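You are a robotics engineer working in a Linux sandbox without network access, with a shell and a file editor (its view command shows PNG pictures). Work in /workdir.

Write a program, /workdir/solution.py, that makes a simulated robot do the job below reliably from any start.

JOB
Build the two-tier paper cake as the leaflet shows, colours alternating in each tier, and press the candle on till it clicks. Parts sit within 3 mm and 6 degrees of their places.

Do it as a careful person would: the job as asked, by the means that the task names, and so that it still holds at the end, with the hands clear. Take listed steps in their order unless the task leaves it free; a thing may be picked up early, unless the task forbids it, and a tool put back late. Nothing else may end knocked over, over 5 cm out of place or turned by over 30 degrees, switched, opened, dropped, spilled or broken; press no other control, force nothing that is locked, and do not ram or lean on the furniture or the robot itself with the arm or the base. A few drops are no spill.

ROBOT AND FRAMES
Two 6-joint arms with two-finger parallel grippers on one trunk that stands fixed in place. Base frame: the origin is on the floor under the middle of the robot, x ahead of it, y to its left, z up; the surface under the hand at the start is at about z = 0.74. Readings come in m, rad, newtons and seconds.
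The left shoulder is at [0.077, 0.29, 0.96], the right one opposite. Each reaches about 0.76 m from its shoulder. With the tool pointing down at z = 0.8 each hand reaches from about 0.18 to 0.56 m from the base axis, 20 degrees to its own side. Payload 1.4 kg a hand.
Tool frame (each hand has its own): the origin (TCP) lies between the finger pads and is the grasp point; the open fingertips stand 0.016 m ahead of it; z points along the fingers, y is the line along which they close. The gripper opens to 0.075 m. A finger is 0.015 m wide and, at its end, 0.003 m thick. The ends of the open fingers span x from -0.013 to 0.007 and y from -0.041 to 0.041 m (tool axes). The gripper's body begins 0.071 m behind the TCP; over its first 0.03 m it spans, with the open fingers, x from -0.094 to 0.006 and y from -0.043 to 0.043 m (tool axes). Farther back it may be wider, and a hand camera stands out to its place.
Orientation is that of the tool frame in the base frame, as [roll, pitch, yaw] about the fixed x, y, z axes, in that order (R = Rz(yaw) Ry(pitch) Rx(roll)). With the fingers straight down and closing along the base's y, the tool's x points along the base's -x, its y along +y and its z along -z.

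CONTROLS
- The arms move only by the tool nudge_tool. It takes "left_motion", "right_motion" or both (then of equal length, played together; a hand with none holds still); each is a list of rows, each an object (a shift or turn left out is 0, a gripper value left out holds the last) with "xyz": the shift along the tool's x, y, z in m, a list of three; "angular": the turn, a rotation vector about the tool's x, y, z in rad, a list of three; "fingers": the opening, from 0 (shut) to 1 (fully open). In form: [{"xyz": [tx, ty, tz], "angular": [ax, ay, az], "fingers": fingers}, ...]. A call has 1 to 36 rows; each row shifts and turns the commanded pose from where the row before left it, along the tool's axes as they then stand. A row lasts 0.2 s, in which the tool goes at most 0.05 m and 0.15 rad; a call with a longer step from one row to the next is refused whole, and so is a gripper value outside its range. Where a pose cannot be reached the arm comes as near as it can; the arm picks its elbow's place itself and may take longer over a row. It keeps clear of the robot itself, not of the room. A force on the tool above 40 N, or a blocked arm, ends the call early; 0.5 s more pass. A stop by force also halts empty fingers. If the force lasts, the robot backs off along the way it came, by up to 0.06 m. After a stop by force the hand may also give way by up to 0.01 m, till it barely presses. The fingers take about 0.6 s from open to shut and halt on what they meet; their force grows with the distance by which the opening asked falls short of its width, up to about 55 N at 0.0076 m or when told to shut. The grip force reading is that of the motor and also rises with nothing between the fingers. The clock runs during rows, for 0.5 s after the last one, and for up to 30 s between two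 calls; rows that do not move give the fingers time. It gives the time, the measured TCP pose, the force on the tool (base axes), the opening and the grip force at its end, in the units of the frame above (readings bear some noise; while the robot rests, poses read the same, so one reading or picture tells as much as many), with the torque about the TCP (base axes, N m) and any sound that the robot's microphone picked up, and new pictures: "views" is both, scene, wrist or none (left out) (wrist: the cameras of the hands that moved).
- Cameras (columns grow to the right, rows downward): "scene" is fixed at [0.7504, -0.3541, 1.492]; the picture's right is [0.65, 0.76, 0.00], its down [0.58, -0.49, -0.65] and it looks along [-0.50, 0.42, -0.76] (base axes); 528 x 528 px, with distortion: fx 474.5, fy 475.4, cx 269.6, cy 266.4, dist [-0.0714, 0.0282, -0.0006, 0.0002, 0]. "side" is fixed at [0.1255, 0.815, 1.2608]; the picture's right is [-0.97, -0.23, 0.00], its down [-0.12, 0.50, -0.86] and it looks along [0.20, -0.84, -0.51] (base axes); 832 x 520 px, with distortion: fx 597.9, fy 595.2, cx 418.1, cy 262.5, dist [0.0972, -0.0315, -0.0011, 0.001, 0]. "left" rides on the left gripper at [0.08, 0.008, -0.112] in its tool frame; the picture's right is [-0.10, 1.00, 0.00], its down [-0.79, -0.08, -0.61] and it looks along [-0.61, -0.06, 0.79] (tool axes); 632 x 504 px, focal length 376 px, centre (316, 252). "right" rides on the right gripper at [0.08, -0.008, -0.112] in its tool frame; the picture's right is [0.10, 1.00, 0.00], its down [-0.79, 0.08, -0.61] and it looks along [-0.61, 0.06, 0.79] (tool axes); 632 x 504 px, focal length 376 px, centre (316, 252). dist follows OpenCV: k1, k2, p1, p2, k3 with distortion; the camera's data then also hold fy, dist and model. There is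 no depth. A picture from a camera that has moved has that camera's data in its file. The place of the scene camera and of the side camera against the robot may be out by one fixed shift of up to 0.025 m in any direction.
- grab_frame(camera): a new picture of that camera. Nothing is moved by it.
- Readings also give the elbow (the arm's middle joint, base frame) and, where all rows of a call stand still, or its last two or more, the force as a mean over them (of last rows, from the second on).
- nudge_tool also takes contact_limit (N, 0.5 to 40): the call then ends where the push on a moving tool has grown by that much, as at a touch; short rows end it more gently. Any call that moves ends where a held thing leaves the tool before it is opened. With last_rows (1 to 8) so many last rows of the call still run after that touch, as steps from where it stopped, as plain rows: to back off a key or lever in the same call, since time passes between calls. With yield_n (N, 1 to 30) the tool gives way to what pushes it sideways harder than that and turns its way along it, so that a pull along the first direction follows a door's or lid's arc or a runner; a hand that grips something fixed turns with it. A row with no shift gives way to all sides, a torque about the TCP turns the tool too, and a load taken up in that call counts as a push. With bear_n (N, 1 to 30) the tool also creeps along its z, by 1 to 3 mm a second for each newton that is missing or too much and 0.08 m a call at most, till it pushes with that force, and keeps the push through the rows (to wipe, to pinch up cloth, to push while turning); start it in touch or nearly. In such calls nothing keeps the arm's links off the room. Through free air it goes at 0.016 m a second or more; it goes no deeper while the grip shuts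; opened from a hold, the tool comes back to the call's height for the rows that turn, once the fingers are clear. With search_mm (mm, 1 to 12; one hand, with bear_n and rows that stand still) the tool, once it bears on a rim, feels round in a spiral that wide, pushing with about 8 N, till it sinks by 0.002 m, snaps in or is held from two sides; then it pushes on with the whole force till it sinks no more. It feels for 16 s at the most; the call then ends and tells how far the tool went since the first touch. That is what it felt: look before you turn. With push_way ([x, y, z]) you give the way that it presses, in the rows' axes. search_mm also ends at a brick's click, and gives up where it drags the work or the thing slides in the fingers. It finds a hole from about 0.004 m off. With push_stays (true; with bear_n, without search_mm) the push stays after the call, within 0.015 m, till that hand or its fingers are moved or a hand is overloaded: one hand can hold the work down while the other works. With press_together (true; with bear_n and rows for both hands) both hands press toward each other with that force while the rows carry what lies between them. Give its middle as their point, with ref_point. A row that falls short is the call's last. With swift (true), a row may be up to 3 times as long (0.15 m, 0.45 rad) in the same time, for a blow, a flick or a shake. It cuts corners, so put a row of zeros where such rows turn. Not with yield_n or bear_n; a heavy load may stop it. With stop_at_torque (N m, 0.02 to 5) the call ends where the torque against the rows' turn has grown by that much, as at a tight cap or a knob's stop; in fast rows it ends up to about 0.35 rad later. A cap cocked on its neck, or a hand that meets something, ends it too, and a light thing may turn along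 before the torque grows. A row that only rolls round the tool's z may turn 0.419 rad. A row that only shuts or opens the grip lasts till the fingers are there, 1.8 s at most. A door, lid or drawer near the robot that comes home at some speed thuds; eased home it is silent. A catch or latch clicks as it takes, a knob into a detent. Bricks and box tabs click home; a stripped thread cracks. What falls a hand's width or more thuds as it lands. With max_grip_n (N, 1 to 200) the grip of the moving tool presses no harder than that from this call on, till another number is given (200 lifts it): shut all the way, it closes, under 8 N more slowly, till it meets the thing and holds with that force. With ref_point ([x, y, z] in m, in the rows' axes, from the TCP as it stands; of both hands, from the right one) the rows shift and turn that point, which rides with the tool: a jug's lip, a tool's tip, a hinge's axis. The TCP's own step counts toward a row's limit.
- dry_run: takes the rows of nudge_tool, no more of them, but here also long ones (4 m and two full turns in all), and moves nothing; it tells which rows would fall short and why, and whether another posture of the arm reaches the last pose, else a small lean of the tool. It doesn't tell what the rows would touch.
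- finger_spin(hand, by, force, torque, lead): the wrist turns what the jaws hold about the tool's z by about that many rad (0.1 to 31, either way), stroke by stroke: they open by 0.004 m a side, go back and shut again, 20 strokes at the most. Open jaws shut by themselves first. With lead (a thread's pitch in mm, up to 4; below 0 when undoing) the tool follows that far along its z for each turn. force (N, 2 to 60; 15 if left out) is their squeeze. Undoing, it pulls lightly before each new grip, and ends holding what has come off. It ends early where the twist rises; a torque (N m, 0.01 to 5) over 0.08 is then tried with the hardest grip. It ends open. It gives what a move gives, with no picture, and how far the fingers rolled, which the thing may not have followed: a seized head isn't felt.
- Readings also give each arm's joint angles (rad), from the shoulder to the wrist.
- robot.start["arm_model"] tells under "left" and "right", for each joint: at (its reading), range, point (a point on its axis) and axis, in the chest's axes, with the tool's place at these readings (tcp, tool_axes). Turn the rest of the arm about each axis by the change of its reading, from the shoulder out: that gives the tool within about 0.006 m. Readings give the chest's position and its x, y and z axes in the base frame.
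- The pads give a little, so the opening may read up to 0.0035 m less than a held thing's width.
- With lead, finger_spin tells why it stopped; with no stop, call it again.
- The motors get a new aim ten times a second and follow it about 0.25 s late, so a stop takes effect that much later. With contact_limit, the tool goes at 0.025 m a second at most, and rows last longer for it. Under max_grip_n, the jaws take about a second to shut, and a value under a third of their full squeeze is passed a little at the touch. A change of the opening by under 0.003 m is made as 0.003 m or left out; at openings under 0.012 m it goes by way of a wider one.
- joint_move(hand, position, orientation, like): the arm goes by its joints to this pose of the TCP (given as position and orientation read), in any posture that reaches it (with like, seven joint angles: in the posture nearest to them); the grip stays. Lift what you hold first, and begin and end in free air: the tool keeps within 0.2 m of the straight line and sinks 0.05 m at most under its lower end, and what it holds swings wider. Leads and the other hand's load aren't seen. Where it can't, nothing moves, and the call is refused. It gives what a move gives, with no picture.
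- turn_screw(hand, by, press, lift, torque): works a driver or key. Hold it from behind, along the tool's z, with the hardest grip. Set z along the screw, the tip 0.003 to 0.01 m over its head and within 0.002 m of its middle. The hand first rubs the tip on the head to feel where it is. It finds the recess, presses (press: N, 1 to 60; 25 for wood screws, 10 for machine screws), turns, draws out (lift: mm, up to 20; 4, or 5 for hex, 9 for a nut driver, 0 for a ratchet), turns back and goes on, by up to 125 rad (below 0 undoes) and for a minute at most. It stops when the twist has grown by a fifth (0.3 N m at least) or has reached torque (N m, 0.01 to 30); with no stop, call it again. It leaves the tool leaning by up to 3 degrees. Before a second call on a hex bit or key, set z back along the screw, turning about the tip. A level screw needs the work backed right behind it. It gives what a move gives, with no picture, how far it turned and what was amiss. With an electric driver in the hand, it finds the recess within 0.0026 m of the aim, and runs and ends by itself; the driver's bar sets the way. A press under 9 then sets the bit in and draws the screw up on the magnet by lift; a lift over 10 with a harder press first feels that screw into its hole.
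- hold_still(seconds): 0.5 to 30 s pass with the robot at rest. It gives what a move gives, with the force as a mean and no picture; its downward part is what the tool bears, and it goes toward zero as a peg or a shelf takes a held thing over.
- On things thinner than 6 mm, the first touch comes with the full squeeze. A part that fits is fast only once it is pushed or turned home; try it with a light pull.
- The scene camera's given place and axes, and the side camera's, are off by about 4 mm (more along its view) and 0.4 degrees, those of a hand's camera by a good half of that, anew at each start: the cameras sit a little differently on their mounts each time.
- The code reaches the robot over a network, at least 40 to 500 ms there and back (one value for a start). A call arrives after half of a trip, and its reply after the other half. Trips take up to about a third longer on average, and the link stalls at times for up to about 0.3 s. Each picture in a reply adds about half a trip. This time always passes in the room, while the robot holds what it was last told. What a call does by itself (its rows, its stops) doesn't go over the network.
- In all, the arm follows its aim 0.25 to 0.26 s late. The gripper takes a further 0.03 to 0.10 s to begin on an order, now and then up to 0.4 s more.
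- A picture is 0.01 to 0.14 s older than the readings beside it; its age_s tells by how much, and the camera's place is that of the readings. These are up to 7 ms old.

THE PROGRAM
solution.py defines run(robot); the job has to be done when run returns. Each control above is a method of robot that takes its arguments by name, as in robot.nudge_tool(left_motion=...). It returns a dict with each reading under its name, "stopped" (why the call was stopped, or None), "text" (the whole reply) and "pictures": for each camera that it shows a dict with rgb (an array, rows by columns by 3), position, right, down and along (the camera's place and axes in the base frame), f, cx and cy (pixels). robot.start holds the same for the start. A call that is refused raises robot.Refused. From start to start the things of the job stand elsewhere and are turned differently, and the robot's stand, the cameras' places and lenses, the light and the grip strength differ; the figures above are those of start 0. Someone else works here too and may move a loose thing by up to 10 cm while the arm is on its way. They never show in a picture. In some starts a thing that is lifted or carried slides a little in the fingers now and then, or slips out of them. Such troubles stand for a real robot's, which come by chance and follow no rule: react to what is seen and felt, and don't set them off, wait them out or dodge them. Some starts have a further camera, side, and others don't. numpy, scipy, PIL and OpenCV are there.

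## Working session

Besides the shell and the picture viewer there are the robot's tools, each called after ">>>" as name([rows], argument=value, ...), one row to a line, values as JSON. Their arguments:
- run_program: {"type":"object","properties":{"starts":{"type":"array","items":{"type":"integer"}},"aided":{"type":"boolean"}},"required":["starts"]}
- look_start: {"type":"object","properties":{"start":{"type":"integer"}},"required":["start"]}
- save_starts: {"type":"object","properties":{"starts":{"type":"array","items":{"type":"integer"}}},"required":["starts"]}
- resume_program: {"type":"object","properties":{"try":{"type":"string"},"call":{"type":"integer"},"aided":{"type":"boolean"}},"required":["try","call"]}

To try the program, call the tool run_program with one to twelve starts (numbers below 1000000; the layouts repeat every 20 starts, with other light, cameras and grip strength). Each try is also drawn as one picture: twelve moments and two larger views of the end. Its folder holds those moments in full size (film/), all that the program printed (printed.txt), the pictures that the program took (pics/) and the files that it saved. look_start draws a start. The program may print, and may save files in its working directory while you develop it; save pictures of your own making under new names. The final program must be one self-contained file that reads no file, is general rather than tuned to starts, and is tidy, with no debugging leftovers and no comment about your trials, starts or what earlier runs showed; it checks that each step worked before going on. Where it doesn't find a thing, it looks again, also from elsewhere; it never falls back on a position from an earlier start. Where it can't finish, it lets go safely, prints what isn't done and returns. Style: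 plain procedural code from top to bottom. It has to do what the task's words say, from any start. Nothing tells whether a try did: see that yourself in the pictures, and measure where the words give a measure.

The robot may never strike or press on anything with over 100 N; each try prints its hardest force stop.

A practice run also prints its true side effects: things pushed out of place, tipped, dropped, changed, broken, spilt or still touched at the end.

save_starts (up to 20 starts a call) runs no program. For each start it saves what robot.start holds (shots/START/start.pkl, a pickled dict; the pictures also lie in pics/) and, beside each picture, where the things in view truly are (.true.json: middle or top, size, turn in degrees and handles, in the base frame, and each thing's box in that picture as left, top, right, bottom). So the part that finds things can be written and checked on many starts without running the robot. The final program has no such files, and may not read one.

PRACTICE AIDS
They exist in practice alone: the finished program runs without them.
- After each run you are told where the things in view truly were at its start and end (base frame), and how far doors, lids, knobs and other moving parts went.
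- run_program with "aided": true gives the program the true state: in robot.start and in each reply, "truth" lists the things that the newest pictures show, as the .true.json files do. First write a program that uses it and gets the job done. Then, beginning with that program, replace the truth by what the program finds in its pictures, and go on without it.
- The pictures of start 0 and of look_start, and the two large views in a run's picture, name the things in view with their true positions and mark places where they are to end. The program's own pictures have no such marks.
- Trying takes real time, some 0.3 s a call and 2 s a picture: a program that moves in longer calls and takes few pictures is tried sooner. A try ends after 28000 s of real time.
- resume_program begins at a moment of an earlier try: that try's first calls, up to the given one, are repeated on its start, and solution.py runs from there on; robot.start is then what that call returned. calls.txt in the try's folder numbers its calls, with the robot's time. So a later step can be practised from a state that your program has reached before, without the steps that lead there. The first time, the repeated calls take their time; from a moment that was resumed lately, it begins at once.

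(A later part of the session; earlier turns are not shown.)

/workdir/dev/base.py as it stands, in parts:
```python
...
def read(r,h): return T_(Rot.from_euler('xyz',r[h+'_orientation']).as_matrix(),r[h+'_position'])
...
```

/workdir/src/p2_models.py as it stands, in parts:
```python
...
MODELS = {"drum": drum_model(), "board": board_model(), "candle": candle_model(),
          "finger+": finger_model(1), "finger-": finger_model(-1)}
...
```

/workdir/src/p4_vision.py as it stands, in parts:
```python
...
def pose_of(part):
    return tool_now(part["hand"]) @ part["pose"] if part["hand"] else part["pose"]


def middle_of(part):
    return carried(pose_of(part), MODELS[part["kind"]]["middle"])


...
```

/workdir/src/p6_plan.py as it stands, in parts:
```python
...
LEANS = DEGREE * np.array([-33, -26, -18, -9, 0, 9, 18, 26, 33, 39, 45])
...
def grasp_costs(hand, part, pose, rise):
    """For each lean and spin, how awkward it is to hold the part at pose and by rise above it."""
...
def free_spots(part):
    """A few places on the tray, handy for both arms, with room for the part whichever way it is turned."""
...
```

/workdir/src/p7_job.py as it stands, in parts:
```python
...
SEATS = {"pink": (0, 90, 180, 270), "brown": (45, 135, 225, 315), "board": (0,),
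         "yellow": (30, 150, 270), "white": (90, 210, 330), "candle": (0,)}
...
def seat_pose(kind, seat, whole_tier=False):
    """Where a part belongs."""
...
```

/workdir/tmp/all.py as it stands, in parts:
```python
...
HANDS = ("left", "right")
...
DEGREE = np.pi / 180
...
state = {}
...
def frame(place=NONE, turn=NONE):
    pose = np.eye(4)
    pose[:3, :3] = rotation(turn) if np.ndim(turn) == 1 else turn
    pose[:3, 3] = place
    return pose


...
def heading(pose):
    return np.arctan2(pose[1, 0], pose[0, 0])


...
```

```bash
cd /workdir && cat src/p7*.py; cat dev/wrap.py; cat dev/mk.sh dev/lib.py dev/ed.py
```

```text
# ---------------------------------------------------------------- the cake

SEATS = {"pink": (0, 90, 180, 270), "brown": (45, 135, 225, 315), "board": (0,),
         "yellow": (30, 150, 270), "white": (90, 210, 330), "candle": (0,)}
DOWEL_TOP = 117.5


def only(kind):
    return state["parts"][KIT.index(kind)]


def seated(kinds=SEATS):
    return [part for part in state["parts"] if part["kind"] in kinds and part["seat"] is not None]


def cake():
    return [only("drum")] + seated()


def base_of(kind):
    return only("drum" if kind in LARGE + ("board",) else "board")


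def phase_of(tier, seat=None):
    """How a tier is turned, going by the wedges beside a seat or else by all of its wedges."""
    mates = [part for part in seated(tier) if part["seat"] != seat]
    beside = [part for part in mates if seat is not None and abs(wrapped((part["seat"] - seat) * DEGREE)) < 1.1]
    if not mates:
        return state["phase"] if tier == LARGE else phase_of(LARGE)
    spans = [carried(part["pose"], 1.2 * MODELS[part["kind"]]["middle"]) - base_of(tier[0])["pose"][:3, 3]
             for part in beside or mates]
    angles = [np.arctan2(span[1], span[0]) - part["seat"] * DEGREE for span, part in zip(spans, beside or mates)]
    return np.angle(np.exp(1j * np.array(angles)).sum())


def seat_pose(kind, seat, whole_tier=False):
    """Where a part belongs."""
    base = base_of(kind)
    model = MODELS[base["kind"]]
    if MODELS[kind]["round"]:
        height = carried(base["pose"], model["hub"] * UP)[2]
        return frame(np.r_[carried(only("drum")["pose"], DOWEL_TOP * UP)[:2], height])
    tier, outward = (LARGE, 0.9) if kind in LARGE else (SMALL, -0.2)
    angle = phase_of(tier, None if whole_tier else seat) + seat * DEGREE
    return frame(carried(base["pose"], model["floor"] * UP), angle * UP) @ frame((outward, 0, 0))


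def offset_of(part, goal):
    """How far a part's middle lies from where goal has it, in the axes of goal, and how far it is turned."""
    model, pose = MODELS[part["kind"]], inv(goal) @ pose_of(part)
    turn = tilt(pose) if model["round"] else norm(rotation_vector(pose))
    return carried(pose, model["middle"]) - model["middle"], turn


def shake_cake(shift):
    """Allow that a touch has shifted the drum with all that is on it, and turned the board."""
    loosen_level(cake(), shift, shift / 100)
    if seated(SMALL):
        loosen_level(seated(("board",) + SMALL), 0.1 * shift, shift / 25)


def floor_height(kind):
    """How high a part of this kind stands when it is on the cake."""
    drum, board = MODELS["drum"], MODELS["board"]
    above_board = board["floor"] if kind in SMALL else board["hub"] if kind == "candle" else 0
    return TRAY_HEIGHT + (drum["floor"] if kind in LARGE else drum["hub"] + above_board)


def attach(hand, part, pose):
    """Note that the fingers have closed on a part that had this pose in the tool frame."""
    model = MODELS[part["kind"]]
    part.update(hand=hand, seat=None)
    put(part, shifted(pose, (0, -carried(pose, model["grip"] + 6 * UP)[1], 0)))
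    loosen([part], pads_of(part), (0.5, 0.25, 0.5, 0.008, 0.008, 0.02))


def detach(part, height):
    """Note that a part has been let go, to stand level at this height."""
    pose, middle = pose_of(part), MODELS[part["kind"]]["middle"]
    part["hand"] = None
    put(part, frame(np.r_[carried(pose, middle)[:2], height + middle[2]], heading(pose) * UP) @ frame(-middle))
    loosen_level([part], 1.0, 0.03)
    if part["kind"] in ("board", "candle") and part["seat"] is not None:
        tie_to_dowel(part)


def tie_to_dowel(part):
    """A part that is threaded on the dowel shares the drum's axis."""
    drum = only("drum")
    put(part, frame(np.r_[drum["pose"][:2, 3], floor_height(part["kind"])]))
    link = np.eye(SIZE)
    link[part["columns"], drum["columns"]] = adjoint(inv(centre_of(part)) @ centre_of(drum))
    state["spread"] = link @ state["spread"] @ link.T
    loosen_level([part], 0.25, 0)


# ---------------------------------------------------------------- finding

MIDDLE = [(410, 80), (540, 80), (280, 80)]
SURVEY = [(330, 270), (470, 270), (330, -150), (470, -150), (600, -120), (600, 270),
          (260, 400), (430, 450), (260, -330), (430, -350)]


def look_at(place, distance=350.0, hand=None, twist=0.0):
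    """Look down on a place of the table, with the nearer hand if none is named."""
    hand = hand or ("left" if place[1] > -20 else "right")
    arm, target = state[hand], np.r_[place[:2], TRAY_HEIGHT]
    out = target - arm["points"][0]
    for lean in np.arange(-0.1, 0.8, 0.1):
        tool = tool_pose(NONE, 0.6 * np.arctan2(out[1], out[0]) + twist, lean)
        tool = shifted(tool, target - carried(tool, arm["mount"][:3, 3] + distance * np.array([-0.34, 0, 0.94])))
        tool[0, 3] = max(tool[0, 3], 250)
        joints, short = joints_for(arm, tool)
        if joints[2] > 0.56 and joint_room(arm, joints) > 0.06:
            use(hand)
            travel(hand, tool, None if held_by(hand) else FULL_GAP)
            return look(hand)
    return None


def link_arms():
    """Show the drum to each hand from two sides: it has no look-alike, so it ties their views together."""
    drum = only("drum")
    for hand in HANDS[::-1]:
        views = 0
        for place, twist in zip(MIDDLE + SURVEY, 8 * [0.4, -0.4]):
            look_at(place if drum["doubt"] else middle_of(drum), 330, hand, twist)
            views += (drum["match"] or 0) > GOOD_MATCH
            if views == 2:
                break
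        else:
            return False
    state["linked"] = True
    return True


def search(parts):
    """Look from one place after another until all of these parts are found."""
    places = [middle_of(part) for part in parts if part["doubt"] and part["pose"] is not None] + MIDDLE[:1] + SURVEY + MIDDLE
    for distance in (350, 260):
        for place in places:
            if not any(part["doubt"] for part in parts):
                return True
            look_at(place, distance)
    return not any(part["doubt"] for part in parts)


# ---------------------------------------------------------------- handling

def let_go(hand, height):
    """Open the fingers, rise, and see where the part stands."""
    part = held_by(hand)
    detach(part, height)
    set_fingers(hand, MODELS[part["kind"]]["width"] + 14)
    glide(hand, shifted(tool_now(hand), (65 if part["kind"] == "candle" else 45) * UP), 10)
    look(hand)


def pick_up(way):
    """Take a part by its grip and lift it. False if it is not where it was, or is not gripped well."""
    hand, part = way["hand"], way["part"]
    model = MODELS[part["kind"]]
    grasp, just_above = grasp_of(model, way["spin"], way["lean"]), model["bulk"][:, 2].max() - model["grip"][2] + 6
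    travel(hand, hover_of(part["pose"] @ grasp, max(50, just_above + 15)), model["width"] + OPEN_BY)
    loosen_level([part], 1.5, 0.03)
    for step, height in enumerate((just_above, 0, None)):
        look(hand)
        shift, turn = offset_of(part, way["source"])
        if part["doubt"] or (step == 0 and part["match"] is None) or norm(shift) > 12 or turn > 0.25:
            return False
        if height is not None:
            glide(hand, shifted(part["pose"] @ grasp, height * UP), 6)
    settle(hand, part["pose"] @ grasp, NONE, 1.2, 1.3)
    pose = inv(tool_now(hand)) @ part["pose"]
    if norm((pose @ grasp)[:3, 3]) > 4.5:
        return False
    set_fingers(hand, 0, max_grip_n=10)
    if abs(gap_now(hand) - model["width"]) > 3.5:
        loosen_level([part], 4, 0.1)
        return False
    attach(hand, part, pose)
    glide(hand, shifted(tool_now(hand), 20 * UP), 6)
    return True


def back_off(way):
    """After a carry that came to nothing: let go, rise, and count it against that grasp."""
    hand, part = way["hand"], way["part"]
    if part["hand"]:
        detach(part, TRAY_HEIGHT)
        part["doubt"] = True
    set_fingers(hand, MODELS[part["kind"]]["width"] + OPEN_BY)
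    glide(hand, shifted(tool_now(hand), 50 * UP), 10)
    look(hand)
    part["failed"][hand] += 0.5 * (1 + np.cos(SPINS - way["spin"]))


def tool_for(part, pose):
    """The tool's pose that gives the held part this pose, and the point of the tool at the part's foot."""
    return pose @ inv(part["pose"]), carried(part["pose"], MODELS[part["kind"]]["middle"] * (1, 1, 0))


def bring(hand, pose, step=8.0, free=True):
    glide(hand, tool_for(held_by(hand), pose)[0], step, free=free)


def hold_at(hand, pose, level, upward):
    return settle(hand, *tool_for(held_by(hand), pose), level, upward)


def set_down(hand, rest):
    """Stand the held part at a free place."""
    travel(hand, tool_for(held_by(hand), shifted(rest, 60 * UP))[0])
    look(hand)
    bring(hand, shifted(rest, 10 * UP))
    look(hand)
    bring(hand, shifted(rest, -UP), 3, False)
    let_go(hand, rest[2, 3])


def approach(hand, goal):
    """Carry the held part to a place over the cake. False if the cake is not where it was."""
    travel(hand, tool_for(held_by(hand), goal)[0])
    before = middle_of(only("drum"))
    shake_cake(1.0)
    look(hand)
    return not only("drum")["doubt"] and norm(middle_of(only("drum")) - before) < 15


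def seat_wedge(way):
    """Lower a wedge beside its seat, slide it in toward the hub over the rim, and set it down."""
    hand, part, kind = way["hand"], way["part"], way["part"]["kind"]
    model, base = MODELS[kind], MODELS[base_of(kind)["kind"]]
    over_rim = base["rim"] - base["floor"] + 3.5

    def goal(outward, upward):
        return seat_pose(kind, way["seat"]) @ frame((outward, 0, upward))

    if not approach(hand, goal(model["aside"], model["rise"])):
        return False
    bring(hand, goal(model["aside"], model["height"] + 6))
    look(hand)
    hold_at(hand, goal(model["aside"], model["height"] + 6), 1.5, 3)
    bring(hand, goal(model["aside"] - 2, over_rim + 8), 6)
    for inward in (0.3, 1.3, 2.3, 3.5):
        bring(hand, goal(-inward, over_rim), 2.5, False)
        shake_cake(0.5)
        look(hand)
        hold_at(hand, goal(-inward, over_rim), 0.8, 2)
        bring(hand, goal(-inward, -1.5), 3, False)
        shake_cake(0.5)
        for mate in seated(LARGE if kind in LARGE else SMALL):
            loosen_level([mate], 0.6, 0.01)
        look(hand)
        if carried(inv(goal(0, 0)) @ pose_of(part), model["middle"] * (2, 1, 0))[2] < 3:
            if norm(offset_of(part, goal(0, 0))[0][:2]) > 0.9:
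                hold_at(hand, goal(0, 0), 0.5, 2)
            part["seat"] = way["seat"]
            let_go(hand, floor_height(kind))
            return True
    bring(hand, goal(model["aside"], model["rise"]), 5, False)
    return False


def thread(way):
    """Bring the hole of the held part over the dowel and lower it until the dowel is in."""
    hand, part = way["hand"], way["part"]

    def goal(height, aside=NONE):
        tip = carried(only("drum")["pose"], DOWEL_TOP * UP)
        return frame(tip + height * UP + aside, heading(way["goal"]) * UP)

    if not approach(hand, goal(MODELS[part["kind"]]["hover"])):
        return None
    for aside in np.vstack([NONE, NONE, 1.5 * spokes(4), 2.8 * spokes(7)]):
        bring(hand, goal(3, aside), 4)
        for _ in range(3):
            look(hand)
            if norm((inv(goal(3, aside)) @ pose_of(part))[:2, 3]) < 0.5:
                break
            hold_at(hand, goal(3, aside), 0.4, 1.5)
        bring(hand, goal(-9, aside), 2, False)
        shake_cake(0.3)
        look(hand)
        if offset_of(part, goal(0))[0][2] < -2.5:
            return goal
    bring(hand, goal(20), 4)
    return None


def seat_board(way):
    hand, part = way["hand"], way["part"]
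    goal = thread(way)
    if goal is None:
        return False
    for depth in (1, 6, 14):
        bring(hand, goal(MODELS["drum"]["hub"] - DOWEL_TOP - depth), 4, False)
        shake_cake(1.0)
        look(hand)
        if pose_of(part)[2, 3] < floor_height("board") + 3:
            break
    part["seat"] = 0
    let_go(hand, floor_height("board"))
    return True


def seat_candle(way):
    """Set the candle on the dowel and press harder step by step until it clicks."""
    hand, part = way["hand"], way["part"]
    goal = thread(way)
    if goal is None:
        return False
    set_fingers(hand, 0, max_grip_n=200)
    tool, foot = tool_for(part, goal(floor_height("candle") - TRAY_HEIGHT - DOWEL_TOP))
    state["clicked"] = False
    for force in range(4, 40, 4):
        if not press(hand, tool, foot, [force - 2] + 4 * [force]) or state["clicked"]:
            break
    press(hand, tool, foot, np.linspace(force, 0, 6))
    look(hand)
    part["seat"] = 0
    let_go(hand, floor_height("candle"))
    return True


def carry(way):
    """Do one planned carry; a part that finds no seat goes back to where it came from."""
    hand, part = way["hand"], way["part"]
    use(hand)
    try:
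        if not pick_up(way):
            back_off(way)
        elif way["seat"] is None:
            set_down(hand, way["goal"])
        elif not {"board": seat_board, "candle": seat_candle}.get(part["kind"], seat_wedge)(way):
            set_down(hand, way["source"])
    except RuntimeError as trouble:
        print(trouble)
        back_off(way)


def misfits():
    """The parts on the cake that do not sit as they should."""
    offsets = [(part, *offset_of(part, seat_pose(part["kind"], part["seat"], True))) for part in seated()]
    return [part for part, shift, turn in offsets if norm(shift) > 2.8 or turn > 5.5 * DEGREE]


def on_cake(part):
    return norm((middle_of(part) - middle_of(only("drum")))[:2]) < MODELS["drum"]["size"]


def inspect(tier):
    """Look over a tier, and give up the seats of wedges that do not sit right."""
    for part in seated(tier):
        loosen_level([part], 0.7, 0.015)
    look_at(middle_of(only("drum")), 290)
    for part in misfits():
        if part["kind"] in tier and part["seatings"] < 2:
            part["seatings"] += 1
            part["seat"] = None
            return


def build():
    """Seat the parts in the leaflet's order. Give the reason if that can't go on."""
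    if not (link_arms() and search(state["parts"])):
        return "not all parts were found"
    turns = [np.exp(4j * heading(part["pose"])) for part in known_parts() if part["kind"] in LARGE]
    state["phase"] = np.angle(np.median(np.real(turns)) + 1j * np.median(np.imag(turns))) / 4
    for _ in range(45):
        kind = next((kind for kind in SEATS if len(seated([kind])) < len(SEATS[kind])), None)
        if kind is None:
            return None
        parts = [part for part in state["parts"] if part["kind"] == kind and part["seat"] is None]
        seats = [seat for seat in SEATS[kind] if seat not in [part["seat"] for part in seated([kind])]]
        if not search(parts + [only("drum")]):
            return f"a {kind} part or the drum was not found"
        way = plan([part for part in parts if on_cake(part)] or parts, seats)
        if way is None:
            return f"no hand can carry the {kind} part"
        carry(way)
        misfits()
        for tier in (LARGE, SMALL):
            if kind in tier and len(seated(tier)) == 2 * len(SEATS[kind]):
                inspect(tier)
    return "too many carries failed"


def run(robot):
    state.update(robot=robot, working=None, linked=False, clicked=False)
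    start_filter(robot.start)
    for hand in HANDS:
        study(hand, robot.start["pictures"][hand])
    for hand in HANDS:
        anchor(hand)
    for hand in HANDS:
        park(hand)
    trouble = build()
    if not trouble:
        look_at(middle_of(only("drum")), 320)
        misfits()
    use(None)
    print(trouble or "done")


# ---- development wrapper
import pickle,time,json,glob,sys,os,traceback
exec(open('/workdir/dev/show.py').read())
np.set_printoptions(precision=2,suppress=True,linewidth=200)
LOG=[];TRACE=open('trace.txt','w')
def P(*a,loud=False):
    t='%4d %6.1f '%(state['robot'].n,state['reply'].get('time_s',0))+' '.join(map(str,a));print(t,file=TRACE,flush=True)
    if loud: print(t[:160])
class Spy:
    def __init__(s,robot): s.r=robot;s.start=robot.start;s.Refused=robot.Refused;s.n=0;s.states={};LOG.append(('start',{},s.pack(robot.start)))
    def pack(s,r): return {**r,'pictures':{k:{**p,'rgb':cv2.imencode('.png',p['rgb'])[1]} for k,p in (r.get('pictures') or {}).items()}}
    def __getattr__(s,name):
        def call(**kw):
            r=getattr(s.r,name)(**kw);s.n+=1;LOG.append((name,kw,s.pack(r)))
            extra=[l for l in r['text'].split('\n') if l and not l.startswith(('left_','right_','time_s','chest','left joints','right joints'))]
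            if name=='dry_run':
                if 'short' in r['text']: P('dry',r['text'][-150:].replace('\n',' '))
            elif (extra and name!='grab_frame') or r.get('stopped'): P('!!',name,r.get('stopped'),extra)
            return r
        return call
def plain(): return pickle.dumps({k:v for k,v in state.items() if k!='robot'})
_study=study
def study(hand,picture):
    n=state['robot'].n;state['robot'].states[n]=plain()
    v=_study(hand,picture)
    cv2.imwrite('v%04d.jpg'%n,draw(v,picture['rgb']),[1,85]);held=held_by(hand)
    P('look',hand,matches(),'' if not held else 'held %s %s'%(held['pose'][:3,3].round(1),np.degrees(rotation_vector(held['pose'])).round(1)))
    return v
def miss_of(hand,goal,point=NONE):
    t=tool_now(hand);return np.r_[carried(t,point)-carried(goal,point),np.degrees(rotation_vector(t@inv(goal)))].round(1)
def idx(part): return [q is part for q in state['parts']].index(True)
_glide=glide
def glide(hand,goal,*a,**k):
    ok=_glide(hand,goal,*a,**k);P('glide z%.0f'%goal[2,3],miss_of(hand,goal),'F',state['reply'][hand+'_wrist_force'],'gap %.1f'%gap_now(hand));return ok
_travel=travel
def travel(hand,goal,*a,**k):
    ok=_travel(hand,goal,*a,**k);P('travel',hand,goal[:3,3].round(0),miss_of(hand,goal),'q',joints_now(hand));return ok
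_settle=settle
def settle(hand,goal,point=NONE,*a,**k):
    n=state['robot'].n;ok=_settle(hand,goal,point,*a,**k);P('settle',ok,state['robot'].n-n,miss_of(hand,goal,point));return ok
_plan=plan
def plan(*a):
    state['robot'].states['plan%d'%state['robot'].n]=plain()
    t=time.process_time();w=_plan(*a)
    P('PLAN',None if not w else '%s %s#%d seat %s lean %.0f spin %.0f cost %.2f'%(w['hand'],w['part']['kind'],idx(w['part']),w['seat'],w['lean']/DEGREE,w['spin']/DEGREE,w['cost']),'cpu %.1f'%(time.process_time()-t));return w
_pick_up=pick_up
def pick_up(way):
    ok=_pick_up(way);P('PICK',ok,'gap %.1f'%gap_now(way['hand']),state['reply'][way['hand']+'_grasp_force']);return ok
_misfits=misfits
def misfits():
    o=[(idx(p),*offset_of(p,seat_pose(p['kind'],p['seat'],True))) for p in seated()];m=_misfits()
    P('SEATED',' '.join('%d:%.1f/%.1f'%(i,norm(s),t/DEGREE) for i,s,t in o),'misfits',[idx(p) for p in m]);return m
_run=run
def run(robot):
    spy=Spy(robot);t=time.process_time()
    try: _run(spy)
    except Exception: P(traceback.format_exc());print(traceback.format_exc()[-300:])
    print('calls',spy.n,'cpu %.0f'%(time.process_time()-t));spy.states['end']=plain()
    pickle.dump(LOG,open('log.pkl','wb'));pickle.dump(spy.states,open('states.pkl','wb'))
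#!/bin/bash
# mk.sh [extra file]: development build of solution.py
cd /workdir; cat src/p*.py $1 dev/wrap.py > solution.py; python3 -m py_compile solution.py
import pickle,time,json,glob,sys,os
exec(compile(''.join(open(f).read() for f in sorted(glob.glob('/workdir/src/p*.py'))),'/workdir/tmp/all.py','exec'))
open('/workdir/tmp/all.py','w').write(''.join(open(f).read() for f in sorted(glob.glob('/workdir/src/p*.py'))))
exec(open('/workdir/dev/show.py').read())
def sub(f,a,b,n=1):
    import glob
    f=glob.glob('/workdir/src/p%d*.py'%f)[0] if isinstance(f,int) else f
    s=open(f).read();assert s.count(a)>=1,(f,a);open(f,'w').write(s.replace(a,b) if n==0 else s.replace(a,b,n))
def fun(f,name,new):
    "replace a whole top-level function"
    import glob,re
    f=glob.glob('/workdir/src/p%d*.py'%f)[0];s=open(f).read();i=s.index('def %s('%name);m=re.search(r'\n\n\n(?=\S)',s[i:]);j=i+m.start() if m else len(s.rstrip())
    open(f,'w').write(s[:i]+new.strip('\n')+s[j:] if new else s[:i]+s[j+3:])
```

```bash
cd /workdir && tail -40 runs/017_start0/trace.txt | cut -c1-260; grep -c dry runs/017_start0/trace.txt; ls runs/017_start0 | head -20; cat dev/ev.py; cat dev/show.py
```

```text
 363  615.5 glide z889 [-1.6 -0.2 -1.6 -0.4  0.2  0.1] F [1.2, 1.0, -0.2] gap 18.7
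 364  615.5 look right 1:0.78 3:0.74 4:0.69 5:0.64 9:0.79 10:0.63 11:0.81 held [ 33.2 -25.5  46.3] [ -65.3 -158.1    5.7]
 365  617.5 settle True 1 [-1.4  0.4 -1.6 -0.3 -0.1  0. ]
 366  619.4 glide z869 [-2.1  0.1 -1.3  0.  -0.   0.3] F [0.7, 0.6, 0.0] gap 18.7
 367  621.6 glide z861 [-0.9 -0.5 -0.1  0.1 -0.1  0. ] F [0.5, -0.9, -1.5] gap 18.7
 368  621.6 look right 1:0.67 3:0.72 4:0.67 5:0.58 7:0.69 9:0.76 10:0.59 11:0.75 held [ 33.2 -25.5  46.3] [ -65.2 -158.     5.8]
 375  631.7 settle False 7 [-1.3  0.8 -1.3  0.1 -0.5  0.3]
 376  633.7 glide z850 [-1.8  0.3  1.1  0.2 -0.2  0.2] F [0.1, 0.4, 1.9] gap 18.7
 377  633.7 look right 1:0.68 3:0.73 4:0.73 5:0.65 7:0.69 9:0.73 10:0.59 11:0.73 held [ 33.3 -25.5  46.3] [ -65.1 -158.     5.8]
 384  643.7 settle False 7 [-1.1 -0.1 -0.6  0.2 -0.7  0.2]
 386  647.9 glide z895 [-0.9 -2.2 -1.6 -0.2  0.1  0. ] F [-0.3, 0.1, 0.5] gap 31.5
 387  647.9 look right 1:0.69 3:0.76 4:0.69 5:0.66 7:0.70 8:0.63 9:0.78 10:0.68 11:0.78 
 387  647.9 SEATED 1:0.9/0.3 2:0.6/0.2 3:0.8/0.4 4:0.4/0.3 5:0.3/0.3 6:0.9/0.2 7:0.9/0.4 8:1.3/0.1 9:0.4/0.1 10:0.6/0.1 11:0.8/0.1 misfits []
 389  656.1 travel right [ 250. -440.  960.] [ 0.2  0.7 -1.1  0.4 -0.4  0.2] q [-0.5   0.07  1.85  1.23  1.61 -0.57]
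 391  656.1 PLAN left yellow#12 seat 30 lean -9 spin 30 cost 0.50 cpu 1.0
 394  665.4 travel left [218. -91. 846.] [-0.8  0.2 -1.   0.1  0.1 -0.2] q [1.03 0.67 1.5  0.96 1.44 1.68]
 395  665.4 look left 0:0.70 3:0.78 7:0.73 8:0.49 9:0.82 10:0.67 12:0.77 13:0.20 15:0.82 
 396  668.2 glide z813 [-2.   0.3 -0.2  0.1  0.1 -0.1] F [0.8, -0.5, 0.7] gap 35.7
 397  668.2 look left 0:0.83 3:0.74 7:0.80 9:0.84 12:0.71 13:0.16 15:0.79 
 398  670.3 glide z796 [ 0.3  0.6 -0.6  0.1  0.2  0.1] F [-0.9, 1.2, -0.3] gap 35.7
 399  670.3 look left 0:0.82 7:0.79 12:0.67 15:0.79 
 399  670.3 settle True 0 [ 0.7  0.8 -0.5  0.   0.1  0.2]
 401  675.5 glide z815 [-0.3  1.6  0.5  0.1  0.1  0.1] F [0.0, 0.4, 0.2] gap 18.9
 401  675.5 PICK True gap 18.9 7.2
 403  680.8 travel left [305. 100. 911.] [ 0.3  0.3 -0.2  0.3  0.1  0.1] q [0.49 0.25 1.86 1.06 1.45 1.49]
 404  680.8 look left 1:0.75 3:0.73 4:0.73 6:0.70 8:0.53 9:0.75 10:0.72 11:0.79 12:0.68 held [26.  18.2 55.4] [-44.1 165.5  -3.7]
 405  683.1 glide z889 [-0.2 -0.2 -0.3 -0.1 -0.1 -0.2] F [-0.7, -0.1, -0.4] gap 18.9
 406  683.1 look left 1:0.68 3:0.71 4:0.73 6:0.75 8:0.54 9:0.78 10:0.68 11:0.80 12:0.69 held [26.  18.3 55.5] [-44.1 165.7  -3.7]
 406  683.1 settle True 0 [ 0.3  0.2 -0.5 -0.2 -0.  -0.1]
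 407  685.7 glide z869 [ 1.2 -1.  -0.6 -0.2 -0.  -0.1] F [-0.3, 0.4, -0.4] gap 18.9
 408  687.7 glide z861 [ 0.5 -0.7 -0.1 -0.2  0.   0.1] F [0.1, 0.0, -0.1] gap 18.9
 409  687.7 look left 1:0.69 3:0.69 4:0.72 6:0.75 8:0.56 9:0.80 10:0.64 11:0.81 12:0.65 held [25.8 18.2 55.6] [-44.1 165.5  -3.7]
 411  691.0 settle True 2 [-0.3 -0.  -0.   0.4 -0.   0. ]
 412  692.9 glide z850 [ 0.5  0.4  0.3  0.2 -0.1  0.2] F [0.4, -0.9, -0.2] gap 18.9
 413  692.9 look left 1:0.66 3:0.67 4:0.71 6:0.75 8:0.56 9:0.79 10:0.64 11:0.79 12:0.65 held [25.8 18.2 55.7] [-44.  165.6  -3.7]
 415  697.6 glide z895 [-0.1 -0.1  1.3 -0.  -0.1  0. ] F [0.0, -1.1, -0.3] gap 31.9
 416  697.6 look left 1:0.72 3:0.79 4:0.72 5:0.67 6:0.75 8:0.56 9:0.80 10:0.69 11:0.80 12:0.70 
 416  697.6 SEATED 1:0.8/0.3 2:0.7/0.3 3:0.9/0.3 4:0.5/0.3 5:0.4/0.3 6:1.0/0.1 7:0.9/0.4 8:1.3/0.0 9:0.7/0.0 10:0.7/0.2 11:0.8/0.1 12:0.7/0.3 misfits []
 416  697.6 PLAN None cpu 23.0
 418  728.6 travel left [250. 490. 960.] [ 2.   1.2 -0.3 -0.  -0.1 -0.1] q [-0.65  0.09  1.82  1.25  1.62 -0.66]
0
calls.txt
film
film.png
log.pkl
pics
printed.txt
solution.py
states.pkl
trace.txt
v0000.jpg
v0009.jpg
v0012.jpg
v0017.jpg
v0020.jpg
v0023.jpg
v0026.jpg
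v0028.jpg
v0033.jpg
v0035.jpg
v0037.jpg
# ev.py runs... : summary of aided runs
import pickle,sys,re,numpy as np,glob
def wrap(a,p=360): return (a+p/2)%p-p/2
def judge(T):
    D=[t for t in T if 'drum' in t['name']];out='';ph=[]
    if not D: return 'no drum'
    for nm,n,r,z in (('large',8,49.5,784),('small',6,31.7,824)):
        W=[t for t in T if t['name'].startswith(nm) and 'wedge' in t['name']];c=np.array(D[0]['centre'][:2])*1e3
        on=[t for t in W if np.hypot(*(np.array(t['centre'][:2])*1e3-c))<70]
        if not on: out+=' %s none'%nm;continue
        p=np.array([t['centre'] for t in on])*1e3-[*c,z];a=np.degrees(np.arctan2(p[:,1],p[:,0]));second=np.array([('brown' in t['name'] or 'white' in t['name']) for t in on])
        b=a-second*360/n;f=np.degrees(np.angle(np.exp(1j*np.radians(b)*n/2).sum()))/(n/2);s=a-wrap(b-f,720/n);ph.append(f)
        e=np.linalg.norm(p-np.c_[r*np.cos(np.radians(s)),r*np.sin(np.radians(s)),0*s],axis=1);y=wrap(np.array([t['yaw'] for t in on])-s)
        out+=' %s %d/%d max %.1fmm %.1fdeg tilt %d'%(nm,len(on),n,e.max(),abs(y).max(),max(t['tilt'] for t in on))
    if len(ph)==2: out+=' phase %.1f'%wrap(ph[1]-ph[0],30)
    return out
if __name__=='__main__':
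  for d in sum((sorted(glob.glob('/workdir/runs/%s*'%a)) for a in sys.argv[1:]),[]):
    tr=open(d+'/trace.txt').read();L=pickle.load(open(d+'/log.pkl','rb'));T=[r['truth'] for n,_,r in L if n=='grab_frame' and r.get('truth')]
    print(d.split('/')[-1],judge(T[-1]) if T else '','| plans',tr.count('PLAN'),'relay',tr.count('seat None'),'nopick',re.findall(r'(\d+) +\S+ PICK False',tr),'slip',re.findall(r'(\d+) +\S+ !!.*left the tool',tr),'stop',re.findall(r'(\d+) +\S+ !! \S+ stopped.*(?:blocked|force)',tr),'reach',re.findall(r'(\d+) +\S+ !!.*out of reach',tr),'heard',re.findall(r'(\d+) +\S+ !!.*heard: ([^\']*)',tr),re.findall(r'misfits.*',tr)[-1:],open(d+'/printed.txt').read().split('\n')[-3:-1])
np.set_printoptions(precision=2,suppress=True,linewidth=170)
def draw(view,rgb,k=2):
    im=cv2.resize(rgb[:,:,::-1],None,fx=k,fy=k,interpolation=cv2.INTER_CUBIC);aim(view)
    fingers=[{"kind":kind,"hand":view['hand'],"pose":frame((0,side*view["gap"]/2,0))} for kind,side in(("finger+",1),("finger-",-1))]
    for p in known_parts()+fingers:
        if p['hand'] not in(None,view['hand']): continue
        px=outline(view,p)[1]
        for u in px: cv2.circle(im,tuple(int(v) for v in np.rint(((u+.5)*k-.5)*16)),int(8*k+2),(0,0,255) if p.get('doubt') else (0,255,0),-1,cv2.LINE_AA,4)
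        if len(px) and p.get('match') is not None: cv2.putText(im,'%d:%.2f'%([q is p for q in state['parts']].index(True),p['match']),tuple(int(v) for v in px.mean(0)*k),0,.3*k,(255,0,0),k)
    return im
def truth_list(things):
    B=[]
    for t in things:
        n=t['name'].split();R=rotation(np.radians(t['yaw'])*UP);c=np.array(t['centre'])*1e3;c[2]=t['foot_top_z'][0]*1e3
        if 'wedge' in n: B.append((n[1],frame(c-R@[48.5 if n[0]=='large' else 32,0,0],R),t['tilt']))
        elif 'drum' in n or 'board' in n: B.append(('drum' if 'drum' in n else 'board',frame(c),t['tilt']))
    return B
def truth_start(s):
    T={}
    for f in glob.glob(f'/workdir/shots/{s}/pics/*.true.json'):
        for t in json.load(open(f))['things']: T[(t['name'],tuple(t['centre']))]=t
    return truth_list([T[k] for k in sorted(T)])
def compare(B):
    "rigid fit of the estimate to the truth; residuals"
    pr=[]
    for i,p in enumerate(state['parts']):
        if p['pose'] is None or p['hand']: continue
        m=MODELS[p['kind']]['middle'];c=[(norm(carried(T,m)-middle_of(p)),j) for j,(k,T,_) in enumerate(B) if k==p['kind']]
        if c: pr.append((i,p,B[min(c)[1]][1],min(c)[0]))
    if len(pr)<2: return pr,None,None
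    a=np.array([middle_of(p) for _,p,_,_ in pr]);b=np.array([carried(T,MODELS[p['kind']]['middle']) for _,p,T,_ in pr])
    a0,b0=a-a.mean(0),b-b.mean(0);th=np.arctan2((a0[:,0]*b0[:,1]-a0[:,1]*b0[:,0]).sum(),(a0[:,:2]*b0[:,:2]).sum())
    r=a0@rotation(th*UP).T-b0
    e=np.array([np.r_[rr,0 if MODELS[p['kind']]['round'] else np.degrees(wrapped(heading(p['pose'])+th-heading(T))),np.degrees(tilt(p['pose']))] for rr,(_,p,T,_) in zip(r,pr)])
    return pr,e,np.r_[a.mean(0)-b.mean(0),np.degrees(th)]
def matches(): return ' '.join(('%d:%.2f%s'%(i,p['match'],'?'*int(p['doubt']))) for i,p in enumerate(state['parts']) if p['match'] is not None)
```

```bash
cd /workdir && cat > dev/t_plan2.py <<'EOF'
exec(open('/workdir/dev/lib.py').read())
S=pickle.load(open('runs/%s/states.pkl'%sys.argv[1],'rb'));state.update(pickle.loads(S['plan'+sys.argv[2]]))
kind=sys.argv[3]
for i,p in enumerate(state['parts']): print(i,p['kind'],middle_of(p).round(0),round(heading(pose_of(p))/DEGREE),p['seat'],p['doubt'])
parts=[p for p in state['parts'] if p['kind']==kind and p['seat'] is None];model=MODELS[kind]
def pr(c):
    for r,l in zip(c,LEANS): print('%4d '%(l/DEGREE),' '.join('  .' if v==np.inf else '%3.1f'%min(v,9.9) for v in r))
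for p in parts:
    for h in HANDS:
        c=grasp_costs(h,p,p['pose'],50);print('part',middle_of(p).round(0),h,c.min())
        if c.min()<np.inf: pr(c)
for s in SEATS[kind]:
    g=seat_pose(kind,s)
    for h in HANDS:
        c=grasp_costs(h,parts[0],g@frame((model['aside']/2,0,0)),model['rise']);print('seat',s,round(heading(g)/DEGREE),h,c.min())
        if c.min()<np.inf: pr(c)
print(state['tray'].round(0).tolist());print(free_spots(parts[0]))
EOF
OMP_NUM_THREADS=1 python3 dev/t_plan2.py 017_start0 416 white
```

```text
0 drum [267.  77. 757.] 0 None False
1 pink [317.  76. 777.] -1 0 False
2 pink [266.  28. 777.] -91 270 False
3 pink [217.  77. 777.] 180 180 False
4 pink [267. 126. 777.] 89 90 False
5 brown [302. 112. 777.] 45 45 False
6 brown [301.  42. 777.] -46 315 False
7 brown [232.  43. 777.] -136 225 False
8 brown [232. 111. 777.] 134 135 False
9 board [266.  77. 801.] 0 0 False
10 yellow [239.  94. 816.] 148 150 False
11 yellow [265.  46. 816.] -92 270 False
12 yellow [294.  92. 816.] 28 30 False
13 white [196.  54. 761.] 77 None False
14 white [249.  16. 761.] -83 None False
15 white [ 276. -178.  761.] -4 None False
16 candle [ 384. -107.  770.] 0 None False
part [196.  54. 761.] left inf
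part [196.  54. 761.] right inf
part [249.  16. 761.] left inf
part [249.  16. 761.] right inf
part [ 276. -178.  761.] left 0.5721275469783238
 -33    .   .   .   .   .   .   .   .   .   .   .   .   .   .   .   .   .   .   .   .   .   .   .   .
 -26    .   .   . 1.9 1.9   .   .   .   .   .   .   .   .   .   .   .   .   .   .   .   .   .   .   .
 -18    .   .   .   . 0.8   .   .   .   .   .   .   . 4.2   .   .   .   .   .   .   .   .   .   .   .
  -9    .   .   .   . 0.9   .   .   .   .   .   .   . 1.5   .   .   .   .   .   .   .   .   .   .   .
   0    .   .   .   .   .   .   .   .   .   .   .   .   .   .   .   .   .   .   .   .   .   .   .   .
   9    .   .   .   .   .   .   .   .   .   .   .   .   .   .   .   .   .   .   .   .   .   .   .   .
  18    .   .   .   .   .   .   .   .   .   .   .   .   .   .   .   .   .   . 1.0 0.7 0.7 0.8 2.1   .
  26    .   .   .   .   .   .   .   .   .   .   .   .   .   .   .   . 1.0 0.6 0.6 0.6 0.6 1.3   .   .
  33    .   .   .   .   .   .   .   .   .   .   .   .   .   .   .   . 1.0 0.9 0.9 0.9 0.9   .   .   .
  39    .   .   .   .   .   .   .   .   .   .   .   .   .   .   . 3.6 1.3 1.3 1.3 1.3 1.3   .   .   .
  45    .   .   .   .   .   .   .   .   .   .   .   .   .   .   .   . 1.7 1.7   .   . 1.7   .   .   .
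part [ 276. -178.  761.] right 0.0006405863499010446
 -33  1.2   .   .   .   . 1.0 0.9 0.9 1.0 3.1   .   .   .   .   .   .   . 5.2 2.0 0.9 0.9 0.9 0.9 1.0
 -26  0.6 1.9 1.2 1.2 1.5 0.6 0.6 0.6 0.6 1.5   .   .   .   .   .   .   . 4.4 1.7 0.6 0.6 0.6 0.6 0.6
 -18  0.3 0.3 0.3 0.3 0.3 0.3 0.3 0.3 0.3 0.5 3.4   .   .   .   .   .   .   . 1.2 0.4 0.3 0.3 0.3 0.3
  -9  0.1 0.1 0.1 0.1 0.1 0.1 0.1 0.1 0.1 0.2 0.9   .   .   .   .   .   .   . 0.7 0.2 0.1 0.1 0.1 0.1
   0  0.0 0.0 0.0 0.0 0.0 0.0 0.0 0.0 0.0 0.1 0.8   .   .   .   .   .   .   . 0.6 0.1 0.0 0.0 0.0 0.0
   9  0.1 0.3 0.1 0.1 0.1 0.1 0.1 0.1 0.1 0.2   .   .   .   .   .   .   .   .   . 0.1 0.1 0.1 0.1 0.3
  18    .   .   . 0.8 0.7 0.6 0.4 0.3 0.3 0.7   .   .   .   .   .   .   .   .   . 0.5 0.3 0.3 1.4   .
  26    .   .   .   . 2.2 1.6 1.1 0.7 0.6   .   .   .   .   .   .   .   .   .   . 1.2 0.6 1.4   .   .
  33    .   .   .   . 4.1 2.9 1.7 1.0 1.2   .   .   .   .   .   .   .   .   .   .   . 1.0   .   .   .
  39    .   .   .   . 6.3 4.2 2.3 1.4 1.9   .   .   .   .   .   .   .   .   .   .   . 1.6   .   .   .
  45    .   .   .   . 8.9 5.5 2.9 1.8   .   .   .   .   .   .   .   .   .   .   .   .   .   .   .   .
seat 90 88 left 0.541748010273498
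 -33  2.8   .   .   .   .   .   .   .   .   .   .   .   .   .   .   .   .   .   .   .   . 1.6 1.5 1.6
 -26  2.1   .   .   .   .   .   .   .   .   .   .   .   .   .   .   .   .   .   .   .   . 1.3 1.2 1.2
 -18  1.6   .   .   .   .   .   .   .   .   .   .   .   .   .   .   .   .   .   .   .   . 1.0 0.8 0.8
  -9    .   .   .   .   .   .   .   .   .   .   .   .   .   .   .   .   .   .   .   . 1.3 0.7 0.6 0.6
   0    .   .   .   .   .   .   .   .   .   .   . 1.0   . 1.0   .   .   . 0.9 0.7   . 1.2 0.6 0.5 0.9
   9    .   .   .   .   .   .   .   .   .   .   . 0.9   . 0.7   .   .   . 0.7 0.6   . 1.3 0.6 0.6 1.4
  18    .   .   .   .   .   .   .   .   . 1.3 0.8 1.1   . 0.9 0.7 1.3   . 0.7 0.8 1.7 1.5 0.8 0.8   .
  26    .   .   .   .   .   .   .   .   . 1.4 1.1 1.2 1.2 1.2 1.1 1.4 2.1 1.5 1.5 2.0   . 1.1 1.4   .
  33    .   .   .   .   .   .   .   .   . 1.8 1.4 1.4 1.5 1.8 2.3   .   .   .   .   .   .   .   .   .
  39    .   .   .   .   .   .   .   .   .   . 1.8 1.8 2.1 2.9 3.8   .   .   .   .   .   .   .   .   .
  45    .   .   .   .   .   .   .   .   .   . 2.3 2.2 2.9 4.4 6.0   .   .   .   .   .   .   .   .   .
seat 90 88 right 0.6140517632700352
 -33    .   .   .   .   .   .   .   .   .   .   .   .   .   .   .   .   .   .   .   .   .   .   .   .
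 -26    .   .   .   .   .   .   .   .   .   .   .   .   .   .   .   .   .   .   .   .   .   .   .   .
 -18    .   .   .   .   .   .   .   .   .   .   .   .   .   .   .   .   .   .   .   .   .   .   .   .
  -9    .   .   .   . 1.9   .   .   .   .   .   .   .   .   .   .   .   .   .   .   .   .   .   .   .
   0    .   .   . 1.4 1.6   . 1.3   .   .   .   .   .   .   .   .   .   . 1.5   .   .   .   .   .   .
   9  0.6 1.0 0.7 0.8 1.6   .   .   .   .   .   .   .   .   .   .   .   . 1.0 0.8   . 1.4 0.6 0.6 1.0
  18  0.8 1.3 0.8 0.8 1.7   .   .   .   .   .   .   .   .   .   .   .   . 0.9 1.2 1.7 1.4 0.7 0.7 1.3
  26  1.3 1.7 1.1 1.1   .   .   .   .   .   .   .   .   .   .   .   .   . 1.5 1.5 2.0   . 1.1 1.0 1.9
  33  1.9 2.1 1.4 2.1   .   .   .   .   .   .   .   .   .   .   .   .   .   .   .   .   .   . 1.4 2.3
  39  2.4 2.5 2.6   .   .   .   .   .   .   .   .   .   .   .   .   .   .   .   .   .   .   . 2.7 2.7
  45  2.9 2.9   .   .   .   .   .   .   .   .   .   .   .   .   .   .   .   .   .   .   .   .   . 3.1
seat 210 -152 left 0.5333610572079931
 -33    .   .   .   .   .   .   .   .   .   .   .   .   .   .   .   .   .   .   .   .   .   .   .   .
 -26    .   .   .   .   .   .   .   .   .   .   .   .   .   .   .   .   .   .   .   .   .   .   .   .
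 -18    .   . 3.9 1.7   .   .   .   .   .   .   .   .   .   .   .   .   .   .   .   .   .   .   .   .
  -9  2.6 1.8 1.0 0.7   .   .   .   .   .   .   .   .   .   .   .   .   .   .   .   .   .   .   . 3.0
   0  0.7 0.8 0.7 0.7   .   . 0.7 0.9   .   .   . 1.5   . 1.2   .   .   .   .   .   .   .   .   . 1.3
   9  0.6 0.9 0.7 0.5   .   . 0.6 0.7   .   .   . 1.4   . 1.5   .   .   .   .   .   .   .   .   . 1.3
  18  1.1 1.3 0.8 0.7   .   . 0.8 0.7   . 1.7 1.1 1.6   . 1.7   .   .   .   .   .   .   .   .   .   .
  26  1.9 2.0 1.1 1.1 2.0 1.6 1.1 1.5 2.4 1.8 1.4 1.6 1.6 1.8   .   .   .   .   .   .   .   .   .   .
  33  2.7   . 1.4 2.3   . 2.2   .   .   .   .   .   .   .   .   .   .   .   .   .   .   .   .   .   .
  39    .   . 2.7   .   . 3.3   .   .   .   .   .   .   .   .   .   .   .   .   .   .   .   .   .   .
  45    .   .   .   .   . 5.1   .   .   .   .   .   .   .   .   .   .   .   .   .   .   .   .   .   .
seat 210 -152 right 0.5664530599958877
 -33    .   .   .   .   .   .   .   .   .   .   .   .   .   .   .   .   .   .   .   .   .   .   .   .
 -26    .   .   .   .   .   .   .   .   .   .   .   .   .   .   .   .   .   .   .   .   .   .   .   .
 -18    .   .   .   .   .   .   .   .   .   .   .   .   .   .   .   .   .   .   .   .   .   .   .   .
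  -9    .   .   .   .   .   .   .   .   .   .   .   .   .   .   .   .   .   .   .   .   . 3.0 3.3   .
   0    .   .   .   .   .   .   . 0.9   .   .   . 1.2   . 1.2   .   .   . 0.9 0.7   .   . 1.1 1.5   .
   9    .   .   .   .   .   .   . 0.9   .   .   . 1.4   . 1.1   .   .   . 0.7 0.6   .   . 0.6   .   .
  18    .   .   .   .   .   .   . 1.5   . 1.7 1.1 1.5   . 1.7 0.7 1.3   . 0.7 0.8   .   . 0.9   .   .
  26    .   .   .   .   .   .   .   . 2.5 1.8 1.5 1.6 1.6 1.6 1.0 1.4 2.0 1.2 1.1 1.6   . 1.4   .   .
  33    .   .   .   .   .   .   .   .   .   .   .   .   .   .   . 1.6   . 1.8 1.4 1.9   .   .   .   .
  39    .   .   .   .   .   .   .   .   .   .   .   .   .   .   . 2.0   . 2.3 1.8 2.3   .   .   .   .
  45    .   .   .   .   .   .   .   .   .   .   .   .   .   .   .   .   . 2.8 2.2 2.7   .   .   .   .
seat 330 -33 left 0.4539911425931586
 -33    .   .   .   .   .   .   .   .   .   .   .   .   .   .   .   .   .   .   .   .   .   .   .   .
 -26    .   .   .   .   .   .   .   .   .   .   .   .   .   .   .   .   .   .   .   .   .   .   .   .
 -18    .   .   . 1.4   .   .   .   .   .   .   .   .   .   .   .   .   .   .   .   .   .   .   .   .
  -9  1.0 0.9 0.7 0.8 1.4   .   .   .   .   .   .   .   .   .   .   .   .   .   .   . 1.6 1.0 0.9 1.0
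   0  0.5 0.7 0.6 0.7 1.3   . 0.8 1.3   .   .   .   .   .   .   .   .   . 0.9 0.7   . 1.3 0.7 0.6 0.7
   9  0.5 0.9 0.6 0.5 1.4   . 0.6   .   .   .   .   .   .   .   .   .   . 0.7 0.6   . 1.4 0.5 0.5 0.8
  18  0.9 1.3 0.8 0.8 1.6   . 1.0   .   .   .   .   .   .   .   .   .   . 0.8 0.8   . 1.6 0.7 0.7 1.3
  26  1.4 2.0 1.1 1.2   . 1.6 1.5   .   .   .   .   .   .   .   .   .   . 1.1 1.1 1.6   . 1.2 1.0 2.0
  33  2.0   . 1.9   .   . 1.9   .   .   .   .   .   .   .   .   .   .   . 1.7 1.4 1.9   .   . 1.4   .
  39  2.6   .   .   .   . 2.3   .   .   .   .   .   .   .   .   .   .   . 2.4 1.8 2.3   .   . 2.8   .
  45    .   .   .   .   .   .   .   .   .   .   .   .   .   .   .   .   . 3.3 2.2 2.7   .   .   .   .
seat 330 -33 right 0.5301809186333305
 -33  2.1   .   .   .   .   .   .   .   .   .   .   .   .   .   .   .   .   .   .   .   .   . 1.5 1.5
 -26  1.5   .   .   .   .   .   .   .   .   .   .   .   .   .   .   .   .   .   .   .   .   . 1.2 1.2
 -18  1.0   .   .   .   .   .   .   .   .   .   .   .   .   .   .   .   .   .   .   .   .   . 0.9 0.8
  -9  0.7 1.0   .   .   .   .   .   .   .   .   .   .   .   .   .   .   .   .   .   .   .   . 0.7 0.6
   0  0.5 0.9 0.8 1.0 1.7   . 1.3 1.3   .   .   . 1.1   . 1.1   .   .   .   .   .   .   .   . 0.9 0.7
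   9  0.6 0.9 0.6 0.5 1.4   . 0.5 0.7   .   .   . 1.0   . 1.3   .   .   .   .   .   .   .   . 1.1 1.0
  18  0.9 1.4 0.8 0.8 1.6   . 0.8 0.7   . 1.3 0.7 1.2   . 1.8   .   .   .   .   .   .   .   .   . 1.6
  26  1.5 2.0 1.1 1.2   . 1.5 1.1 1.1 2.0 1.3 1.0 1.2 1.5   .   .   .   .   .   .   .   .   .   . 2.6
  33  2.1   . 1.9   .   . 1.9 1.4 1.6   . 1.5 1.4 1.4 1.9   .   .   .   .   .   .   .   .   .   .   .
  39  2.7   .   .   .   . 2.2 1.8 2.1   . 1.8 1.8 1.8   .   .   .   .   .   .   .   .   .   .   .   .
  45    .   .   .   .   .   . 2.2 2.7   . 2.2 2.2 2.2   .   .   .   .   .   .   .   .   .   .   .   .
[[468.0, -291.0], [456.0, 434.0], [452.0, 453.0], [450.0, 459.0], [378.0, 462.0], [357.0, 462.0], [180.0, 462.0], [177.0, 462.0], [173.0, 461.0], [171.0, 461.0], [171.0, 459.0], [171.0, 457.0], [169.0, 364.0], [169.0, 284.0], [168.0, 26.0], [168.0, -247.0], [170.0, -279.0], [173.0, -299.0], [174.0, -304.0], [238.0, -315.0], [445.0, -313.0]]
[array([270., -60., 745.]), array([370., -10., 745.]), array([340., -80., 745.])]
```

```bash
cd /workdir && grep -n "1[34]:0" runs/017_start0/trace.txt | grep look | cut -c1-220 | head -70; cat runs/017_start0/printed.txt | head
```

```text
17:  26   45.8 look left 0:0.81 1:0.81 2:0.83 3:0.84 4:0.84 5:0.79 6:0.78 13:0.66 
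19:  28   51.6 look left 0:0.77 1:0.84 5:0.82 14:0.68 
31:  45   86.4 look left 0:0.84 1:0.82 2:0.85 3:0.85 4:0.81 5:0.84 6:0.77 7:0.74 8:0.67 13:0.07 
34:  49   94.5 look left 1:0.81 2:0.82 3:0.83 5:0.78 6:0.78 7:0.63 13:0.55 14:0.35 
36:  51   97.3 look left 1:0.80 2:0.83 3:0.82 5:0.76 6:0.76 7:0.59 13:0.41 14:0.37 
38:  53   99.4 look left 1:0.80 2:0.84 3:0.80 5:0.69 6:0.74 7:0.74 13:0.49 14:0.35 
58:  74  137.8 look left 0:0.80 1:0.78 5:0.77 6:0.74 9:0.80 14:0.56 16:0.72 
60:  76  140.4 look left 0:0.81 1:0.74 5:0.84 6:0.78 9:0.80 14:0.51 16:0.71 
62:  78  142.4 look left 0:0.81 1:0.76 5:0.83 6:0.78 9:0.77 14:0.44 16:0.70 
82:  98  171.6 look left 0:0.84 4:0.85 5:0.79 6:0.83 8:0.71 12:0.76 13:0.01? 14:0.03? 
84: 100  174.7 look left 0:0.83 4:0.80 6:0.83 8:0.77 12:0.73 14:0.02? 
86: 102  177.0 look left 0:0.83 4:0.77 6:0.83 8:0.80 14:0.06? 
90: 109  188.6 look left 0:0.82 3:0.85 4:0.81 5:0.81 6:0.83 8:0.78 12:0.73 13:0.66 
103: 123  212.4 look left 0:0.71 2:0.79 3:0.79 4:0.77 5:0.79 6:0.73 9:0.82 10:0.76 12:0.72 13:0.05 14:0.72 15:0.83 held [-76.3  -0.7  46.9] [179.4   0.8  14.7]
118: 139  234.2 look left 0:0.81 2:0.80 3:0.81 4:0.84 5:0.79 6:0.84 8:0.78 9:0.83 10:0.72 13:0.02 14:0.39 
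120: 141  237.1 look left 0:0.82 2:0.78 3:0.80 4:0.76 5:0.77 6:0.76 8:0.75 13:0.67 
122: 143  239.3 look left 0:0.81 2:0.79 3:0.85 4:0.75 5:0.75 6:0.60 8:0.76 13:0.55 
127: 148  250.1 look left 0:0.78 1:0.79 3:0.84 4:0.80 6:0.83 7:0.72 8:0.68 13:0.01? held [ 51.8 -34.5  67.3] [ 43.6 165.6   3.9]
142: 167  281.0 look left 6:0.74 7:0.77 8:0.74 13:0.01? 
144: 169  283.9 look left 6:0.73 8:0.75 13:0.01? 
147: 172  288.8 look left 0:0.83 6:0.74 8:0.75 13:0.01? 
216: 246  422.7 look left 0:0.81 1:0.82 2:0.84 3:0.86 4:0.81 5:0.68 6:0.61 7:0.76 12:0.74 13:0.67 held [-7.6 69.8 57.7] [-122.9  122.4   -9.7]
219: 251  429.8 look left 0:0.78 1:0.83 2:0.81 3:0.86 4:0.86 5:0.65 6:0.56 7:0.67 12:0.74 13:0.63 held [-7.4 70.  56.9] [-123.3  122.4   -9.6]
222: 257  438.7 look left 0:0.80 1:0.81 2:0.79 3:0.85 4:0.75 5:0.62 6:0.70 7:0.74 12:0.76 13:0.67 
250: 292  488.4 look left 0:0.80 1:0.80 2:0.82 3:0.85 4:0.81 5:0.60 6:0.78 7:0.77 8:0.70 10:0.81 11:0.73 12:0.79 13:0.12 15:0.82 16:0.68 
276: 322  545.7 look right 0:0.84 3:0.79 11:0.74 12:0.72 13:0.20 
278: 324  548.4 look right 0:0.84 3:0.78 7:0.74 11:0.67 12:0.66 13:0.13 
280: 326  550.5 look right 0:0.84 7:0.76 11:0.64 12:0.66 13:0.15 
326: 395  665.4 look left 0:0.70 3:0.78 7:0.73 8:0.49 9:0.82 10:0.67 12:0.77 13:0.20 15:0.82 
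328: 397  668.2 look left 0:0.83 3:0.74 7:0.80 9:0.84 12:0.71 13:0.16 15:0.79 
the pink part slipped out of the fingers
no hand can carry the white part
calls 418 cpu 115
```

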